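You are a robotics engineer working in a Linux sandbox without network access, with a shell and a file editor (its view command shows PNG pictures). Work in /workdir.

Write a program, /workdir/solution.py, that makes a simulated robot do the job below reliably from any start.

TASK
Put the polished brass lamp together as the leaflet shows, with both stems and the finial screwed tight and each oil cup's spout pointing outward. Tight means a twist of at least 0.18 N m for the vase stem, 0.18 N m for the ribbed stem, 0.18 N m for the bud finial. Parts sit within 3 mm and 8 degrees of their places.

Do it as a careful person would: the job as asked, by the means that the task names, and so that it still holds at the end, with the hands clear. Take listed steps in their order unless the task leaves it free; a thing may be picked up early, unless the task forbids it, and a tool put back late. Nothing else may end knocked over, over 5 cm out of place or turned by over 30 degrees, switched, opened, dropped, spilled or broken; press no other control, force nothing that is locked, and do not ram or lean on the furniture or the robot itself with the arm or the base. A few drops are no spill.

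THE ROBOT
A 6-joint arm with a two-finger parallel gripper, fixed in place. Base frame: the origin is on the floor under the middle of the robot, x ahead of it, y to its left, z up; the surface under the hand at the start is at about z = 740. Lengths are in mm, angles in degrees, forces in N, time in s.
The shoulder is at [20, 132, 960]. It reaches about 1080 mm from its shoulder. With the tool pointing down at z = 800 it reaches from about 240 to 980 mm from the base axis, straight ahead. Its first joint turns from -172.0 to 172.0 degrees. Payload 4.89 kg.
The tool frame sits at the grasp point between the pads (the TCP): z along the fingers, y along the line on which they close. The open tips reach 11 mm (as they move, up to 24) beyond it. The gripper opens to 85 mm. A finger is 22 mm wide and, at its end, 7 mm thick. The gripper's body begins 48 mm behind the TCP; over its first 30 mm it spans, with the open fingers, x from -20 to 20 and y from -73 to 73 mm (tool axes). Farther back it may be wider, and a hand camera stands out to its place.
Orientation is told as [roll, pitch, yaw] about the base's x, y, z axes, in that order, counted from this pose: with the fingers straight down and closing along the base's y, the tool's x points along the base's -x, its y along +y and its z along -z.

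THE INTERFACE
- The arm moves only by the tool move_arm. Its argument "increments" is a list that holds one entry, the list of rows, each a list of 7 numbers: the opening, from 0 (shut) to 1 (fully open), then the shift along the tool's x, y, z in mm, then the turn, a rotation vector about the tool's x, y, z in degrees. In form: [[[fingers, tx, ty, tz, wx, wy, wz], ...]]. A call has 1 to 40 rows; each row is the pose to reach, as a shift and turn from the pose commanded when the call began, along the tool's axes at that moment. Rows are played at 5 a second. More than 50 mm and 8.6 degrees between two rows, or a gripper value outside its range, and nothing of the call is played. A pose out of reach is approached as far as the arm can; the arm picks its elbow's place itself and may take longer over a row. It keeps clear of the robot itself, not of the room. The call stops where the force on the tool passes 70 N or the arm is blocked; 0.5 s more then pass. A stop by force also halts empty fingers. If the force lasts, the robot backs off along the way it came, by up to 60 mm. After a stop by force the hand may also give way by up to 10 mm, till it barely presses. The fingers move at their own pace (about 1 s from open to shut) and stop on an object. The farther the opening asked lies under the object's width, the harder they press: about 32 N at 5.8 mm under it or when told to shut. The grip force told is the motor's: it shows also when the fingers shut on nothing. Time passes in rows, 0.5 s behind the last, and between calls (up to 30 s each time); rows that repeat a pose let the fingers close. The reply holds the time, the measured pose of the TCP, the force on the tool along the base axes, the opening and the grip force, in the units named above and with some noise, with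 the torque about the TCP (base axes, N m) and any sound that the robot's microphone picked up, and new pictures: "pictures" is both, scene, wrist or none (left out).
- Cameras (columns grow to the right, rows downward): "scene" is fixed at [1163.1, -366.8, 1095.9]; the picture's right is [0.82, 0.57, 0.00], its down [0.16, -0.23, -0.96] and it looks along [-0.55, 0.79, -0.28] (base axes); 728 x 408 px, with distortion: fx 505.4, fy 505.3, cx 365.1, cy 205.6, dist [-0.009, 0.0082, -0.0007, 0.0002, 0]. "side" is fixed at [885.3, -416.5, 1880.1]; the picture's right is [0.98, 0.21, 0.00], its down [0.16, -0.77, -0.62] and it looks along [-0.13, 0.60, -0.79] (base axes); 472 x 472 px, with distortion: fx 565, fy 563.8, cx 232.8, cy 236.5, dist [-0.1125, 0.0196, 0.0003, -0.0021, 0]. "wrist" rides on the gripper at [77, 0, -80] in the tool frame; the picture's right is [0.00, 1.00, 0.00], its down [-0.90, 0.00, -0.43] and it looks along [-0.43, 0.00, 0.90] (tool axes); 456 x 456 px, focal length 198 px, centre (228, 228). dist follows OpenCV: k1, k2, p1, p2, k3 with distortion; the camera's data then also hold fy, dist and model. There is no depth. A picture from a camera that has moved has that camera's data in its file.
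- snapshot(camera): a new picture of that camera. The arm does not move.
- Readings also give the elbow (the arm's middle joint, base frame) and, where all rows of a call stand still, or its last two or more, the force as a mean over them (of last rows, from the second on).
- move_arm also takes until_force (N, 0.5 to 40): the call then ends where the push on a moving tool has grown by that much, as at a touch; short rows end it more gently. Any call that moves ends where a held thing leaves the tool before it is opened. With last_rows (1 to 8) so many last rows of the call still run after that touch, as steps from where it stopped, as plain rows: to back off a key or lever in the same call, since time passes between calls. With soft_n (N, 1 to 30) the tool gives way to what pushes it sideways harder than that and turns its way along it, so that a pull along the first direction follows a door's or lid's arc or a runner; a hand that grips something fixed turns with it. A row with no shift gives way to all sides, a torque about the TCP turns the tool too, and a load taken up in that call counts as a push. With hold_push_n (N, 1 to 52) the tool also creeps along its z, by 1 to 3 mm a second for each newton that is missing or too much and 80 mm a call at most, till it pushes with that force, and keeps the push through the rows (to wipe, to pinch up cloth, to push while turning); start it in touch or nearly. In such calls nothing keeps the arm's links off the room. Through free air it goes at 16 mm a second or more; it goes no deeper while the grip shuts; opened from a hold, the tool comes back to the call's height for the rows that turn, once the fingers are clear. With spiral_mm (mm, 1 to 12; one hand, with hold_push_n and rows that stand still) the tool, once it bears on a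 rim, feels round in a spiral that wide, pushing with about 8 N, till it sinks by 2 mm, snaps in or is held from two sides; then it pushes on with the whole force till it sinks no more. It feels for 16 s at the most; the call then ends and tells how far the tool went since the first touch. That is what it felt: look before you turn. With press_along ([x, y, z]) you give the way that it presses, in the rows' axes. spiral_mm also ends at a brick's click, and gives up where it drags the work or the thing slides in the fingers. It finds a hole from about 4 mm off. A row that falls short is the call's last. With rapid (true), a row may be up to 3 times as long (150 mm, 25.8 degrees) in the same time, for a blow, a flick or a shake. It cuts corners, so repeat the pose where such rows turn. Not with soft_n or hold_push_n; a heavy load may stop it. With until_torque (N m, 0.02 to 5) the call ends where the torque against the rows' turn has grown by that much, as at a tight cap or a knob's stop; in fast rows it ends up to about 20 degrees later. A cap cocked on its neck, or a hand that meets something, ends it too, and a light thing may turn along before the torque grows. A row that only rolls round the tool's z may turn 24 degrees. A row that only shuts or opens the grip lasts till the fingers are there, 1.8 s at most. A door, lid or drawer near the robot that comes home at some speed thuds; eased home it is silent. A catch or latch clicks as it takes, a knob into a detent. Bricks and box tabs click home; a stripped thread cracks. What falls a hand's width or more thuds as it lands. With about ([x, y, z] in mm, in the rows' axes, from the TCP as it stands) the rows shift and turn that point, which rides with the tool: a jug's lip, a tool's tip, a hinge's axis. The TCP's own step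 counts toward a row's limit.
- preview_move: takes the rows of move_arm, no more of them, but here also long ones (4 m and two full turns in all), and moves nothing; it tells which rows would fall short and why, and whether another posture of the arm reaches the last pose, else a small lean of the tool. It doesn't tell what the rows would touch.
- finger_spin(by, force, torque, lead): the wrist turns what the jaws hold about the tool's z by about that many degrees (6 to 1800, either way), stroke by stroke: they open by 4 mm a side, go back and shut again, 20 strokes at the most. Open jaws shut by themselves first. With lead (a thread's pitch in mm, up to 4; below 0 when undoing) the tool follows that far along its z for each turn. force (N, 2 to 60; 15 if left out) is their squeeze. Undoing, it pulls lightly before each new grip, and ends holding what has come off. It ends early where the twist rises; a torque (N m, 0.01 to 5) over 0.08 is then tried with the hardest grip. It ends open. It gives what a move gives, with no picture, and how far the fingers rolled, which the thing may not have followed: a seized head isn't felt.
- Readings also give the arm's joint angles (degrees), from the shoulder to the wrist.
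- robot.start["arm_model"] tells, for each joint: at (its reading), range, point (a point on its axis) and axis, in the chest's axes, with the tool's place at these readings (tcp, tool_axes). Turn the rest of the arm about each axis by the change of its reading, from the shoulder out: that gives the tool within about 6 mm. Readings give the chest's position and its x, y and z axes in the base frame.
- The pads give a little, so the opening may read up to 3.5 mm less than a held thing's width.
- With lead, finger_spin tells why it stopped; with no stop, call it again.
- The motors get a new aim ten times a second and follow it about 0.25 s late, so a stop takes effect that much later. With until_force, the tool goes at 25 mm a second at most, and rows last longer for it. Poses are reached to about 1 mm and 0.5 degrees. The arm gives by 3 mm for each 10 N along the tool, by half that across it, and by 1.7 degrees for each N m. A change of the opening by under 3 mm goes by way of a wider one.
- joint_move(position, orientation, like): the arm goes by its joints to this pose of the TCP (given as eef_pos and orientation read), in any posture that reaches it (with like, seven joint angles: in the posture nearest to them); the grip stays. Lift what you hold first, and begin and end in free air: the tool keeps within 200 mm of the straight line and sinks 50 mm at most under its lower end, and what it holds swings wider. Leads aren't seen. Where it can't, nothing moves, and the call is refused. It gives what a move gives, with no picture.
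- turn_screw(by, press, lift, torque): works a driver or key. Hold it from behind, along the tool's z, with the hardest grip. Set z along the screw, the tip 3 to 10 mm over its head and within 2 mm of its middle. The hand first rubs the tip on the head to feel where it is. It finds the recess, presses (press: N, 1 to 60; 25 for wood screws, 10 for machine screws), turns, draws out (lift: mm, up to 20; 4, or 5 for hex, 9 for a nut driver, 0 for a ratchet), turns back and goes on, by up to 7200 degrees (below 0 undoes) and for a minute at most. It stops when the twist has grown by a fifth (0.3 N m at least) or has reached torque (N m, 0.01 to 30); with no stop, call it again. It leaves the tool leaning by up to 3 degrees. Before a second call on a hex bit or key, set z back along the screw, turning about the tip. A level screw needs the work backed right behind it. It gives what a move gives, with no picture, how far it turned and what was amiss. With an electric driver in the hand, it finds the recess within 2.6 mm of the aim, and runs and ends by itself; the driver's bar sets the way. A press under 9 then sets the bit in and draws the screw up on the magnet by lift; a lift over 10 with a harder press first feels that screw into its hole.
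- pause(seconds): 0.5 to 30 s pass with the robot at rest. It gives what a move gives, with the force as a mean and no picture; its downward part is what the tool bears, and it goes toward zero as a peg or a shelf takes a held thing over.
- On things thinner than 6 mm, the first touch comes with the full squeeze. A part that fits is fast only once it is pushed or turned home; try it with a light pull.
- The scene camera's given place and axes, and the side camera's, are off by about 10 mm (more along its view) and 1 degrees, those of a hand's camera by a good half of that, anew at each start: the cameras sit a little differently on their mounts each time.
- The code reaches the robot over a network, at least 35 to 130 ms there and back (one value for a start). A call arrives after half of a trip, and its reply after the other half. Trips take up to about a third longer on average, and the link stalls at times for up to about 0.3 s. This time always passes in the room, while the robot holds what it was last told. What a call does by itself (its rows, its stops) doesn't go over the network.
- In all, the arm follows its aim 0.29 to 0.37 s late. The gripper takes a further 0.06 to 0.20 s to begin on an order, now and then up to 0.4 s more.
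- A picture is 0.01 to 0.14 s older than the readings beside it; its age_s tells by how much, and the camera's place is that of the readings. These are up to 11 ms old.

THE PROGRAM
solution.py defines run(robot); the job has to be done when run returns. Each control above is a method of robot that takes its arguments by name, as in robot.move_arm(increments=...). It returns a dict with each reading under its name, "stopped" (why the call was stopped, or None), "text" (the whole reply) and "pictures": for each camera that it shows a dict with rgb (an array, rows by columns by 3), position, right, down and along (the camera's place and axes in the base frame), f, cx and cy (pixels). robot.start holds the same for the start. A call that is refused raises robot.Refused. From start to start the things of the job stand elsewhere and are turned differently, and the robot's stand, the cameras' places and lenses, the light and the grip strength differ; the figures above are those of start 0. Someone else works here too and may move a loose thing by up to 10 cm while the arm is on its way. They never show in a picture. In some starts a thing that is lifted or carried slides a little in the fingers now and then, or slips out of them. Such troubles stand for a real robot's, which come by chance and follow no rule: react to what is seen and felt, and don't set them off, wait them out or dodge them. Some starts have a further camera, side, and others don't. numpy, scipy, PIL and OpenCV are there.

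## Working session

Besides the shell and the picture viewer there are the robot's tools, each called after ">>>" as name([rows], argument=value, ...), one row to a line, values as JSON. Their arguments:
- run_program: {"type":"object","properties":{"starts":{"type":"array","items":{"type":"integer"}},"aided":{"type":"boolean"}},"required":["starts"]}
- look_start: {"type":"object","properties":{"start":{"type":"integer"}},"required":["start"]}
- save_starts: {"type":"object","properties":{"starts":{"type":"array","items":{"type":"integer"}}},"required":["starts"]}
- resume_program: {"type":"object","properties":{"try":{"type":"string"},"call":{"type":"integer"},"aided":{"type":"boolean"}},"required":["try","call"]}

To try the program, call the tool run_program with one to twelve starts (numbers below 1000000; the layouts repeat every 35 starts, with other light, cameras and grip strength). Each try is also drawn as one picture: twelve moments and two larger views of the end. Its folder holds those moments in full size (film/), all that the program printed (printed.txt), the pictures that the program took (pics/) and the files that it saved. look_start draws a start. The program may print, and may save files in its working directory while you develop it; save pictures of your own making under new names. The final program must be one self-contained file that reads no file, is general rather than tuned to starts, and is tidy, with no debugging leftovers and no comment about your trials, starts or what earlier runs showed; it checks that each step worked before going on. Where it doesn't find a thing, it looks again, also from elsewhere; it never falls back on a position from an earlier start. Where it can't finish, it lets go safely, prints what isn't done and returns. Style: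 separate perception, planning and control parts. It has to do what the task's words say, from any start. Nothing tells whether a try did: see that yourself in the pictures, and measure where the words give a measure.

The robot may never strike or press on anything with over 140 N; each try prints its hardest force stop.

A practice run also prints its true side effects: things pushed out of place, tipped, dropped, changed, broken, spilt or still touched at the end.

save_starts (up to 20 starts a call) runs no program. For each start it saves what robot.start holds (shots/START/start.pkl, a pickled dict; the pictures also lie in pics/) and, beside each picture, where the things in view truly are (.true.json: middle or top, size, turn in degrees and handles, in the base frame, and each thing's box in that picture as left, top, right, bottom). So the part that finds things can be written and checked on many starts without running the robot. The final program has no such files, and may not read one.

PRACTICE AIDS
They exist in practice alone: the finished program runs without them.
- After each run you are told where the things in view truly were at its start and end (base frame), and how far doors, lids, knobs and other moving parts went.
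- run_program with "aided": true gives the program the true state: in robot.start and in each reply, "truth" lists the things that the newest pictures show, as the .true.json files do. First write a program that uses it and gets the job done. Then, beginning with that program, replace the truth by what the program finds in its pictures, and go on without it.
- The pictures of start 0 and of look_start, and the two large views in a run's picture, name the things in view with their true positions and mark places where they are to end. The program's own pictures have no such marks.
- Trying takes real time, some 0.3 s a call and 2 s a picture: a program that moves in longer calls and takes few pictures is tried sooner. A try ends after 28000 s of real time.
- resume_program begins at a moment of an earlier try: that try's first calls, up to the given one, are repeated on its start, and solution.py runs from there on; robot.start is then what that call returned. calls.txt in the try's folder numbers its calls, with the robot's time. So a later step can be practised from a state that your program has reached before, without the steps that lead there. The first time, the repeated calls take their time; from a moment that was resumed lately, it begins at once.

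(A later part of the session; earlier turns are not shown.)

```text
[1131.3]   oil cup turned 0.8 nominal err [ 0.26 -0.08  0.  ] yaw 0.4
[1133.1]   oil cup turned -0.9 nominal err [ 0.04 -0.82  0.  ] yaw 0.4
[1135.3]   oil cup turned -0.8 nominal err [-0.51 -0.02  0.  ] yaw 1.4
[1139.4]   oil cup turned 0.5 nominal err [-0.26 -0.56  0.  ] yaw 0.4
The lamp is together.
cpu 60 sim 1147.3 setbacks 0

start 15: the program ran to its end; ended at 1247 s after 405 calls; force stops 0; side effects: none; picture: runs/022_start15/film.png
truly, at the start (base frame, mm): lamp foot middle [733.0, 408.0, 779.0], turned 137.0 degrees; drip plate middle [358.0, 438.0, 751.0], turned 65.0 degrees; large bead middle [297.0, 594.0, 747.0], turned -87.0 degrees; five-armed ring middle [457.0, 750.0, 751.0], turned -114.0 degrees; oil cup middle [556.0, 292.0, 754.0], turned 22.0 degrees; oil cup middle [641.0, 265.0, 754.0], turned 113.0 degrees; oil cup middle [841.0, 205.0, 754.0], turned -56.0 degrees; oil cup middle [560.0, 422.0, 754.0], turned 166.0 degrees; oil cup middle [555.0, 150.0, 754.0], turned 27.0 degrees; lipped bowl middle [971.0, 237.0, 752.0], turned -61.0 degrees; small bead middle [651.0, 126.0, 746.0], turned 68.0 degrees; vase stem middle [358.0, 641.0, 781.0], turned 61.0 degrees; ribbed stem middle [196.0, 488.0, 785.0], turned -25.0 degrees; bud finial middle [734.0, 48.0, 761.0], turned 77.0 degrees
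truly, at the end (base frame, mm): lamp foot middle [733.0, 408.0, 779.0], turned 137.0 degrees; drip plate middle [734.0, 408.0, 783.0], turned 44.0 degrees; large bead middle [734.0, 408.0, 801.0], turned -118.0 degrees; five-armed ring middle [730.0, 413.0, 870.0], turned -143.0 degrees; oil cup middle [734.0, 337.0, 879.0], turned 0.0 degrees; oil cup middle [691.0, 464.0, 879.0], turned -144.0 degrees; oil cup middle [667.0, 384.0, 879.0], turned -70.0 degrees; oil cup middle [774.0, 466.0, 879.0], turned 145.0 degrees; oil cup middle [801.0, 388.0, 879.0], turned 74.0 degrees; lipped bowl middle [734.0, 408.0, 938.0], turned -69.0 degrees; small bead middle [734.0, 408.0, 956.0], turned 92.0 degrees; vase stem middle [733.0, 408.0, 850.0], turned 13.0 degrees; ribbed stem middle [733.0, 408.0, 926.0], turned -88.0 degrees; bud finial middle [733.0, 408.0, 983.0], turned 79.0 degrees
36 0.03 0.2 ] yaw 0.5
[863.7]   oil cup turned -0.1 nominal err [ 0.09 -0.16  0.  ] yaw 0.2
[868.4] located oil cup [636.12 262.44 740.  ] support 1.00/160 err [-0.74 -0.8   0.  ] yaw 0.8
[887.3]   grip w 43.3/44 F 28.5 tilt 0>0 gap 23.9 roll -168 hover support 0.99/182 [-0.98  1.21  0.  ]
[914.5]   inserted [ 0.45 -0.75 -0.1 ] err [ 0.74 -0.58 -0.1 ] yaw 1.0
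[923.7]   oil cup turned -1.2 nominal err [-0.71  0.18  0.  ] yaw 1.2
[927.1] located lipped bowl [897.92  77.69 740.  ] support 0.95/302 err [-1.08  0.69  0.  ] yaw 0.8
[940.7]   grip w 22.0/22 F 28.9 tilt 0>0 gap 37.1 roll 6 hover support 1.00/248 [ 0.19 -1.27  0.  ]
[965.4]   inserted [-0.89 -0.07 11.3 ] err [-1.49 -0.37  0.3 ] yaw 0.2 tilt 1
[972.8]   lipped bowl turned -1.4 nominal err [-0.6 -0.3  0. ] yaw 2.2
[977.2] located small bead [650.18 125.99 740.  ] support 1.00/344 err [-0.82 -0.01  0.  ]
[989.3]   grip w 30.4/31 F 29.0 tilt 0>0 gap 30.4 roll -1 hover support 0.94/220 [1.06 0.46 0.  ]
[1008.9]   inserted [-0.26 -0.07  0.  ] err [-0.86 -0.37  0.  ]
[1017.2]   lamp True support 0.83/553 fit [0.04 0.11 0.  ] 0.8 err [ 0.4 -0.3  0. ]
[1020.8] located bud finial [732.54  48.14 740.  ] support 1.00/210 err [-1.46  0.14  0.  ]
[1031.0]   grip w 28.8/28 F 28.9 tilt 0>0 gap 33.4 roll 3 hover support 0.98/179 [0.16 0.34 0.  ]
      [1053.4] move_arm [731.7, 407.2, 998.2] w 28.8 F [1.2, 1.2, 0.0] the tool went since the first touch: [-0.3, -0.1, -0.1] | stopped in row 7: it sank and bears again, or is held from two sides
[1053.4]   inserted [-0.95 -0.23  7.41] err [-0.55 -0.53  0.41]
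      [1118.9] finger_spin [733.2, 407.8, 994.6] w 44.0 F [-0.5, -0.1, 0.5] fingers rolled: 1050.0 | strokes: 7
      [1182.3] finger_spin [733.3, 407.6, 992.1] w 44.0 F [0.0, 0.3, 0.0] fingers rolled: 900.0 | strokes: 6
      [1221.4] finger_spin [733.4, 407.3, 990.9] w 44.0 F [-0.6, -0.8, 0.2] fingers rolled: 232.0 | strokes: 4 | stopped: it turns too hard, or the strokes slip, at about 0.43 N m
The bud finial is screwed down to 0.43 N m.
[1228.3]   lamp True support 0.85/500 fit [0.06 0.69 0.  ] 0.5 err [ 0.4 -0.7  0. ]
[1230.5]   oil cup turned 1.2 nominal err [-0.73  0.32  0.  ] yaw -0.8
[1232.3]   oil cup turned 0.2 nominal err [0.21 0.08 0.  ] yaw 1.2
[1234.0]   oil cup turned 0.7 nominal err [-0.66 -0.76  0.  ] yaw -0.8
[1236.1]   oil cup turned 1.2 nominal err [-0.91 -0.56  0.  ] yaw 0.2
[1240.8]   oil cup turned -0.1 nominal err [-0.71 -0.22  0.  ] yaw 1.2
The lamp is together.
cpu 61 sim 1247.1 setbacks 0

start 16: the program ran to its end; ended at 1453 s after 481 calls; force stops 0; side effects: none; picture: runs/022_start16/film.png
truly, at the start (base frame, mm): lamp foot middle [524.0, 574.0, 779.0], turned 2.0 degrees; drip plate middle [246.0, 551.0, 751.0], turned 151.0 degrees; large bead middle [75.0, 670.0, 747.0], turned 8.0 degrees; five-armed ring middle [361.0, 771.0, 751.0], turned 47.0 degrees; oil cup middle [466.0, 280.0, 754.0], turned 173.0 degrees; oil cup middle [574.0, 365.0, 754.0], turned 173.0 degrees; oil cup middle [595.0, 258.0, 754.0], turned 105.0 degrees; oil cup middle [470.0, 168.0, 754.0], turned 62.0 degrees; oil cup middle [747.0, 449.0, 754.0], turned -177.0 degrees; lipped bowl middle [361.0, 429.0, 752.0], turned 93.0 degrees; small bead middle [727.0, 240.0, 746.0], turned 104.0 degrees; vase stem middle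 [90.0, 757.0, 781.0], turned 37.0 degrees; ribbed stem middle [273.0, 865.0, 785.0], turned 154.0 degrees; bud finial middle [879.0, 255.0, 761.0], turned 34.0 degrees
truly, at the end (base frame, mm): lamp foot middle [524.0, 574.0, 779.0], turned 1.0 degrees; drip plate middle [523.0, 574.0, 783.0], turned 129.0 degrees; large bead middle [523.0, 574.0, 801.0], turned -32.0 degrees; five-armed ring middle [525.0, 568.0, 870.0], turned 21.0 degrees; oil cup middle [541.0, 642.0, 879.0], turned 165.0 degrees; oil cup middle [468.0, 530.0, 879.0], turned -51.0 degrees; oil cup middle [548.0, 508.0, 879.0], turned 20.0 degrees; oil cup middle [593.0, 577.0, 879.0], turned 92.0 degrees; oil cup middle [464.0, 613.0, 879.0], turned -125.0 degrees; lipped bowl middle [524.0, 574.0, 938.0], turned 95.0 degrees; small bead middle [523.0, 574.0, 956.0], turned 139.0 degrees; vase stem middle [524.0, 574.0, 850.0], turned -25.0 degrees; ribbed stem middle [524.0, 574.0, 926.0], turned 100.0 degrees; bud finial middle [524.0, 574.0, 983.0], turned 30.0 degrees
rr [-0.73  3.19 11.9 ]
Looking again: the part has slipped in the fingers, or out of them
      [1086.1] move_arm [726.0, 242.1, 777.6] w 0.0 F [-0.3, 0.4, 0.2] stopped in row 1: the held thing left the tool
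      [1086.1] held w 0.0 z 11.9 err [-0.73  3.19 11.9 ]
[1116.9]   lamp True support 0.90/492 fit [-0.15  0.68  0.  ] 0.3 err [-0.5  0.1  0. ]
[1121.3] survey done, 104 pictures, leaflet [647.04 612.4  740.  ] 46
     small bead [727.38 240.38 740.  ] err [0.38 1.38 0.  ]
[1123.6] located small bead [726.35 240.06 740.  ] support 1.00/342 err [-0.65  1.06  0.  ]
[1134.1]   grip w 31.7/31 F 28.8 tilt 0>0 gap 30.4 roll -1 hover support 0.91/205 [0.75 0.37 0.  ]
[1153.9]   inserted [ 0.14  0.58 -0.2 ] err [ 0.64  0.68 -0.2 ]
[1163.3]   lamp True support 0.89/453 fit [0.43 0.57 0.  ] 0.2 err [-0.5  0.1  0. ]
[1167.7] located bud finial [878.4  255.51 740.  ] support 0.94/219 err [-0.6   0.51  0.  ]
[1181.7]   grip w 28.9/28 F 28.9 tilt 0>0 gap 33.4 roll -2 hover support 0.93/163 [-0.62  0.16  0.  ]
      [1197.8] move_arm [523.8, 574.4, 998.4] w 28.9 F [0.7, 0.2, -0.3] the tool went since the first touch: [-0.1, -0.1, 0.0] | stopped in row 7: it sank and bears again, or is held from two sides
[1197.8]   inserted [0.09 0.25 7.4 ] err [-0.41  0.35  0.4 ]
      [1262.5] finger_spin [523.4, 574.7, 995.2] w 43.9 F [0.6, -0.1, -0.3] fingers rolled: 1050.0 | strokes: 7
      [1325.3] finger_spin [523.8, 574.7, 990.4] w 43.6 F [-0.7, -0.2, -0.6] fingers rolled: 900.0 | strokes: 6
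      [1374.6] finger_spin [523.1, 574.0, 988.8] w 42.7 F [0.0, -0.2, 0.5] fingers rolled: 368.0 | strokes: 5 | stopped: it turns too hard, or the strokes slip, at about 0.35 N m
      [1395.8] finger_spin [523.7, 574.3, 987.6] w 43.7 F [-0.8, -0.2, -0.1] fingers rolled: 200.0 | strokes: 3
      [1425.9] finger_spin [523.2, 574.1, 986.3] w 42.6 F [-0.2, 0.7, -1.1] fingers rolled: 129.0 | strokes: 4 | stopped: it turns too hard, or the strokes slip, at about 0.40 N m
The bud finial is screwed down to 0.40 N m.
[1433.8]   lamp True support 0.86/502 fit [0.09 0.92 0.  ] -1.6 err [-0.8  0.1  0. ]
[1436.4]   oil cup turned -0.7 nominal err [-1.16 -1.63  0.  ] yaw 3.2
[1438.4]   oil cup turned -1.3 nominal err [-0.07  1.97  0.  ] yaw 2.2
[1440.2]   oil cup turned -0.4 nominal err [-1.46  0.44  0.  ] yaw 1.2
[1445.0]   oil cup turned 0.5 nominal err [ 0.69 -1.42  0.  ] yaw 1.2
[1446.8]   oil cup turned -1.3 nominal err [1.07 0.66 0.  ] yaw 2.2
The lamp is together.
cpu 71 sim 1452.8 setbacks 0

start 17: the program ran to its end; ended at 1318 s after 463 calls; force stops 0; side effects: none; picture: runs/022_start17/film.png
truly, at the start (base frame, mm): lamp foot middle [378.0, 432.0, 779.0], turned -163.0 degrees; drip plate middle [230.0, 609.0, 751.0], turned 146.0 degrees; large bead middle [82.0, 674.0, 747.0], turned 100.0 degrees; five-armed ring middle [426.0, 807.0, 751.0], turned -38.0 degrees; oil cup middle [575.0, 611.0, 754.0], turned -171.0 degrees; oil cup middle [818.0, 423.0, 754.0], turned -148.0 degrees; oil cup middle [634.0, 294.0, 754.0], turned 98.0 degrees; oil cup middle [461.0, 643.0, 754.0], turned 178.0 degrees; oil cup middle [639.0, 414.0, 754.0], turned -79.0 degrees; lipped bowl middle [878.0, 538.0, 752.0], turned -72.0 degrees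; small bead middle [909.0, 394.0, 746.0], turned -167.0 degrees; vase stem middle [343.0, 940.0, 781.0], turned 121.0 degrees; ribbed stem middle [75.0, 770.0, 785.0], turned 96.0 degrees; bud finial middle [620.0, 679.0, 761.0], turned -137.0 degrees
truly, at the end (base frame, mm): lamp foot middle [377.0, 432.0, 779.0], turned -164.0 degrees; drip plate middle [378.0, 432.0, 783.0], turned 125.0 degrees; large bead middle [377.0, 432.0, 801.0], turned 66.0 degrees; five-armed ring middle [373.0, 429.0, 870.0], turned -51.0 degrees; oil cup middle [396.0, 500.0, 879.0], turned 165.0 degrees; oil cup middle [318.0, 471.0, 879.0], turned -123.0 degrees; oil cup middle [448.0, 435.0, 879.0], turned 94.0 degrees; oil cup middle [403.0, 366.0, 879.0], turned 21.0 degrees; oil cup middle [323.0, 388.0, 879.0], turned -51.0 degrees; lipped bowl middle [377.0, 432.0, 938.0], turned -48.0 degrees; small bead middle [377.0, 431.0, 956.0], turned -140.0 degrees; vase stem middle [377.0, 432.0, 850.0], turned 71.0 degrees; ribbed stem middle [377.0, 432.0, 926.0], turned 32.0 degrees; bud finial middle [377.0, 432.0, 983.0], turned -165.0 degrees
[ 0.01 -0.01  0.  ]
[969.1]   oil cup turned 0.2 nominal err [ 0.38 -0.2   0.  ] yaw 0.1
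[971.9] located oil cup [630.18 292.83 740.  ] support 1.00/164 err [ 0.63 -0.54  0.  ] yaw 0.2
[984.1]   grip w 43.3/44 F 30.5 tilt 0>0 gap 43.5 roll -165 hover support 0.99/170 [-0.53  0.15  0.  ]
[996.2]   inserted [-0.04  0.18 -0.3 ] err [ 0.32 -0.33 -0.3 ] yaw -0.8
[1006.0]   oil cup turned 1.3 nominal err [ 0.36 -0.51  0.  ] yaw -0.9
[1008.7] located lipped bowl [675.2  524.74 740.  ] support 1.00/305 err [ 1.2  -0.26  0.  ] yaw 0.4
[1021.4]   grip w 21.9/22 F 30.6 tilt 0>0 gap 37.1 roll 1 hover support 1.00/245 [-0.64 -0.06  0.  ]
[1043.6]   inserted [ 0.14  0.8  -0.4 ] err [ 0.14  0.5  -0.4 ] yaw -0.1
[1052.4]   lipped bowl turned 0.2 nominal err [ 0.  -0.3  0. ] yaw 0.1
[1056.8] located small bead [850.36 299.93 740.  ] support 1.00/363 err [ 0.36 -1.07  0.  ]
[1066.4]   grip w 30.4/31 F 31.0 tilt 0>0 gap 30.4 roll 2 hover support 0.97/213 [0.9  0.42 0.  ]
[1080.6]   inserted [ 0.24 -0.04 -0.1 ] err [ 0.24  0.66 -0.1 ]
[1087.9]   lamp True support 0.80/555 fit [ 0.07 -0.64  0.  ] 0.0 err [ 0.  -0.3  0. ]
[1091.9] located bud finial [620.45 678.1  740.  ] support 1.00/215 err [ 0.45 -0.9   0.  ]
[1103.8]   grip w 28.8/28 F 30.9 tilt 0>0 gap 33.4 roll 2 hover support 0.95/173 [-0.16 -0.36  0.  ]
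      [1123.7] move_arm [376.9, 431.3, 998.2] w 28.8 F [0.4, 2.3, -0.3] the tool went since the first touch: [-0.1, -0.2, 0.0] | stopped in row 7: it sank and bears again, or is held from two sides
[1123.7]   inserted [ 0.07 -0.13  7.4 ] err [ 0.07 -0.43  0.4 ]
      [1188.3] finger_spin [376.9, 432.0, 995.0] w 42.6 F [0.6, -0.1, -0.7] fingers rolled: 1050.0 | strokes: 7
      [1251.3] finger_spin [377.1, 432.4, 991.1] w 42.6 F [0.1, 0.2, -0.4] fingers rolled: 900.0 | strokes: 6
      [1288.4] finger_spin [377.7, 432.2, 990.0] w 43.2 F [-0.2, -0.4, -0.1] fingers rolled: 233.0 | strokes: 4 | stopped: it turns too hard, or the strokes slip, at about 0.43 N m
The bud finial is screwed down to 0.43 N m.
[1295.5]   lamp True support 0.82/489 fit [-0.69 -1.21  0.  ] -0.3 err [0.7 0.2 0. ]
[1298.2]   oil cup turned -0.1 nominal err [ 0.98 -0.42  0.  ] yaw 0.1
[1303.0]   oil cup turned -1.4 nominal err [ 1.46 -0.67  0.  ] yaw 0.1
[1309.9]   oil cup turned 0.4 nominal err [0.77 0.2  0.  ] yaw 0.1
[1311.9]   oil cup turned 1.3 nominal err [1.08 0.3  0.  ] yaw 0.1
[1313.6]   oil cup turned 1.7 nominal err [1.06 0.99 0.  ] yaw -0.9
The lamp is together.
cpu 68 sim 1318.0 setbacks 0

start 18: the program ran to its end; ended at 1146 s after 356 calls; force stops 0; side effects: none; picture: runs/022_start18/film.png
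truly, at the start (base frame, mm): lamp foot middle [734.0, -83.0, 779.0], turned -99.0 degrees; drip plate middle [497.0, 71.0, 751.0], turned 57.0 degrees; large bead middle [720.0, 138.0, 747.0], turned 7.0 degrees; five-armed ring middle [893.0, 258.0, 751.0], turned 120.0 degrees; oil cup middle [551.0, -219.0, 754.0], turned 109.0 degrees; oil cup middle [734.0, -412.0, 754.0], turned 36.0 degrees; oil cup middle [735.0, -310.0, 754.0], turned 13.0 degrees; oil cup middle [741.0, -221.0, 754.0], turned -160.0 degrees; oil cup middle [594.0, -129.0, 754.0], turned -23.0 degrees; lipped bowl middle [754.0, -530.0, 752.0], turned 74.0 degrees; small bead middle [851.0, -272.0, 746.0], turned 126.0 degrees; vase stem middle [437.0, 223.0, 781.0], turned 126.0 degrees; ribbed stem middle [687.0, 272.0, 785.0], turned 37.0 degrees; bud finial middle [892.0, -361.0, 761.0], turned -135.0 degrees
truly, at the end (base frame, mm): lamp foot middle [734.0, -83.0, 779.0], turned -100.0 degrees; drip plate middle [734.0, -84.0, 783.0], turned 51.0 degrees; large bead middle [735.0, -84.0, 801.0], turned -14.0 degrees; five-armed ring middle [741.0, -81.0, 870.0], turned 106.0 degrees; oil cup middle [803.0, -64.0, 879.0], turned 106.0 degrees; oil cup middle [738.0, -12.0, 879.0], turned 178.0 degrees; oil cup middle [774.0, -141.0, 879.0], turned 34.0 degrees; oil cup middle [669.0, -58.0, 879.0], turned -110.0 degrees; oil cup middle [691.0, -138.0, 879.0], turned -38.0 degrees; lipped bowl middle [735.0, -83.0, 938.0], turned 108.0 degrees; small bead middle [735.0, -83.0, 956.0], turned 136.0 degrees; vase stem middle [734.0, -83.0, 850.0], turned 68.0 degrees; ribbed stem middle [734.0, -83.0, 926.0], turned -19.0 degrees; bud finial middle [734.0, -83.0, 983.0], turned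 -159.0 degrees
4 tilt 3
[768.5]   oil cup turned 0.6 nominal err [-0.57  0.87  0.  ] yaw -0.4
[771.7] located oil cup [ 730.78 -407.78  740.  ] support 1.00/162 err [-0.57  0.58  0.  ] yaw 0.4
[786.7]   grip w 43.4/44 F 34.3 tilt 0>0 gap 43.5 roll -167 hover support 1.00/167 [-0.67 -0.19  0.  ]
[814.1]   inserted [ 0.48 -1.15 -0.2 ] err [-0.03 -0.79 -0.2 ] yaw -0.4
[823.7]   oil cup turned -0.8 nominal err [-0.52  0.35  0.  ] yaw -0.4
[829.6] located lipped bowl [ 752.6  -530.56  740.  ] support 1.00/312 err [-1.4  -0.56  0.  ] yaw -0.5
[841.2]   grip w 21.5/22 F 34.4 tilt 0>0 gap 37.1 roll -6 hover support 1.00/243 [-0.28  0.91  0.  ]
[859.7]   inserted [-0.24  0.13 -0.1 ] err [-0.44 -0.07 -0.1 ] yaw 1.4
[869.2]   lipped bowl turned -1.5 nominal err [-0.2 -0.2  0. ] yaw 1.6
[876.2] located small bead [ 850.11 -272.75  740.  ] support 1.00/354 err [-0.89 -0.75  0.  ]
[891.2]   grip w 31.4/31 F 34.6 tilt 0>0 gap 25.2 roll 2 hover support 0.96/215 [0.38 1.06 0.  ]
[904.9]   inserted [-0.06 -0.4  -0.1 ] err [-0.26 -0.6  -0.1 ]
[912.5]   lamp True support 0.86/557 fit [-1.22 -0.45  0.  ] -0.2 err [ 0.8 -0.2  0. ]
[916.9] located bud finial [ 891.82 -360.2   740.  ] support 0.99/226 err [-0.18  0.8   0.  ]
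[929.1]   grip w 28.2/28 F 34.9 tilt 0>0 gap 16.2 roll 28 hover support 0.94/170 [-0.62  0.08  0.  ]
      [948.5] move_arm [733.9, -83.1, 998.0] w 28.2 F [1.2, -0.7, -0.3] the tool went since the first touch: [-0.2, 0.2, 0.0] | stopped in row 7: it sank and bears again, or is held from two sides
[948.5]   inserted [-0.66  0.21  7.4 ] err [0.14 0.01 0.4 ]
      [1017.3] finger_spin [734.0, -83.2, 995.7] w 42.2 F [-1.2, 0.1, -0.2] fingers rolled: 1020.0 | strokes: 7
      [1083.4] finger_spin [734.2, -83.3, 993.4] w 42.2 F [-0.3, 0.2, 0.0] fingers rolled: 900.0 | strokes: 6
      [1121.7] finger_spin [733.9, -83.2, 993.1] w 42.3 F [0.3, -0.3, -0.6] fingers rolled: 295.0 | strokes: 4 | stopped: the twist at the wrist rose to the torque asked for
The bud finial is screwed down to 0.50 N m.
[1129.4]   lamp True support 0.85/501 fit [ 0.17 -0.42  0.  ] -0.3 err [-0.1 -0.2  0. ]
[1132.2]   oil cup turned 0.2 nominal err [-1.45  0.49  0.  ] yaw -0.4
[1134.0]   oil cup turned 0.2 nominal err [-1.17  0.67  0.  ] yaw -0.4
[1135.7]   oil cup turned -0.2 nominal err [-1.36  0.19  0.  ] yaw -0.4
[1138.6]   oil cup turned 0.5 nominal err [-1.47  0.87  0.  ] yaw -0.4
[1141.4]   oil cup turned -0.1 nominal err [-1.42  0.35  0.  ] yaw -0.4
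The lamp is together.
cpu 60 sim 1146.0 setbacks 0
```

```bash
cd /workdir; ls; wc -l src/*; cat build.sh; cat tools/log.sh; ls runs | tail -30
```

```text
build.sh
dev
pics
runs
shots
solution.py
src
start0
tmp
tools
  291 src/00_head.py
  378 src/10_perception.py
  515 src/20_planning.py
  109 src/30_control.py
  544 src/40_job.py
 1837 total
#!/bin/bash
# build.sh [dev [extra file]]
cd /workdir
python - "$@" <<'PY'
import sys,glob
s='\n\n\n'.join(open(f).read().strip('\n') for f in sorted(glob.glob('src/*.py')))+'\n'
if len(sys.argv)>1:
    s+=open('dev/debug.py').read()
    for f in sys.argv[2:]: s+=open(f).read()
open('solution.py','w').write(s)
compile(s,'solution.py','exec')
PY
#!/bin/bash
# log.sh run-dir [all]
if [ -n "$2" ]; then cut -c1-${3:-200} $1/printed.txt; else
grep -n "Looking\|screwed\|Not \|together\|Stopping\|Error\|^cpu\|SHORT\|heard\|set down\|could not" $1/printed.txt | cut -c1-170; fi
011_start0
012_start0
013_start0
014_start0
015_start1
015_start2
015_start4
016_start4
017_start4
018_start3
019_start3
020_start2
021_start0
021_start1
021_start4
021_start5
021_start7
021_start9
022_start10
022_start11
022_start12
022_start13
022_start14
022_start15
022_start16
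022_start17
022_start18
022_start3
022_start6
022_start8
```

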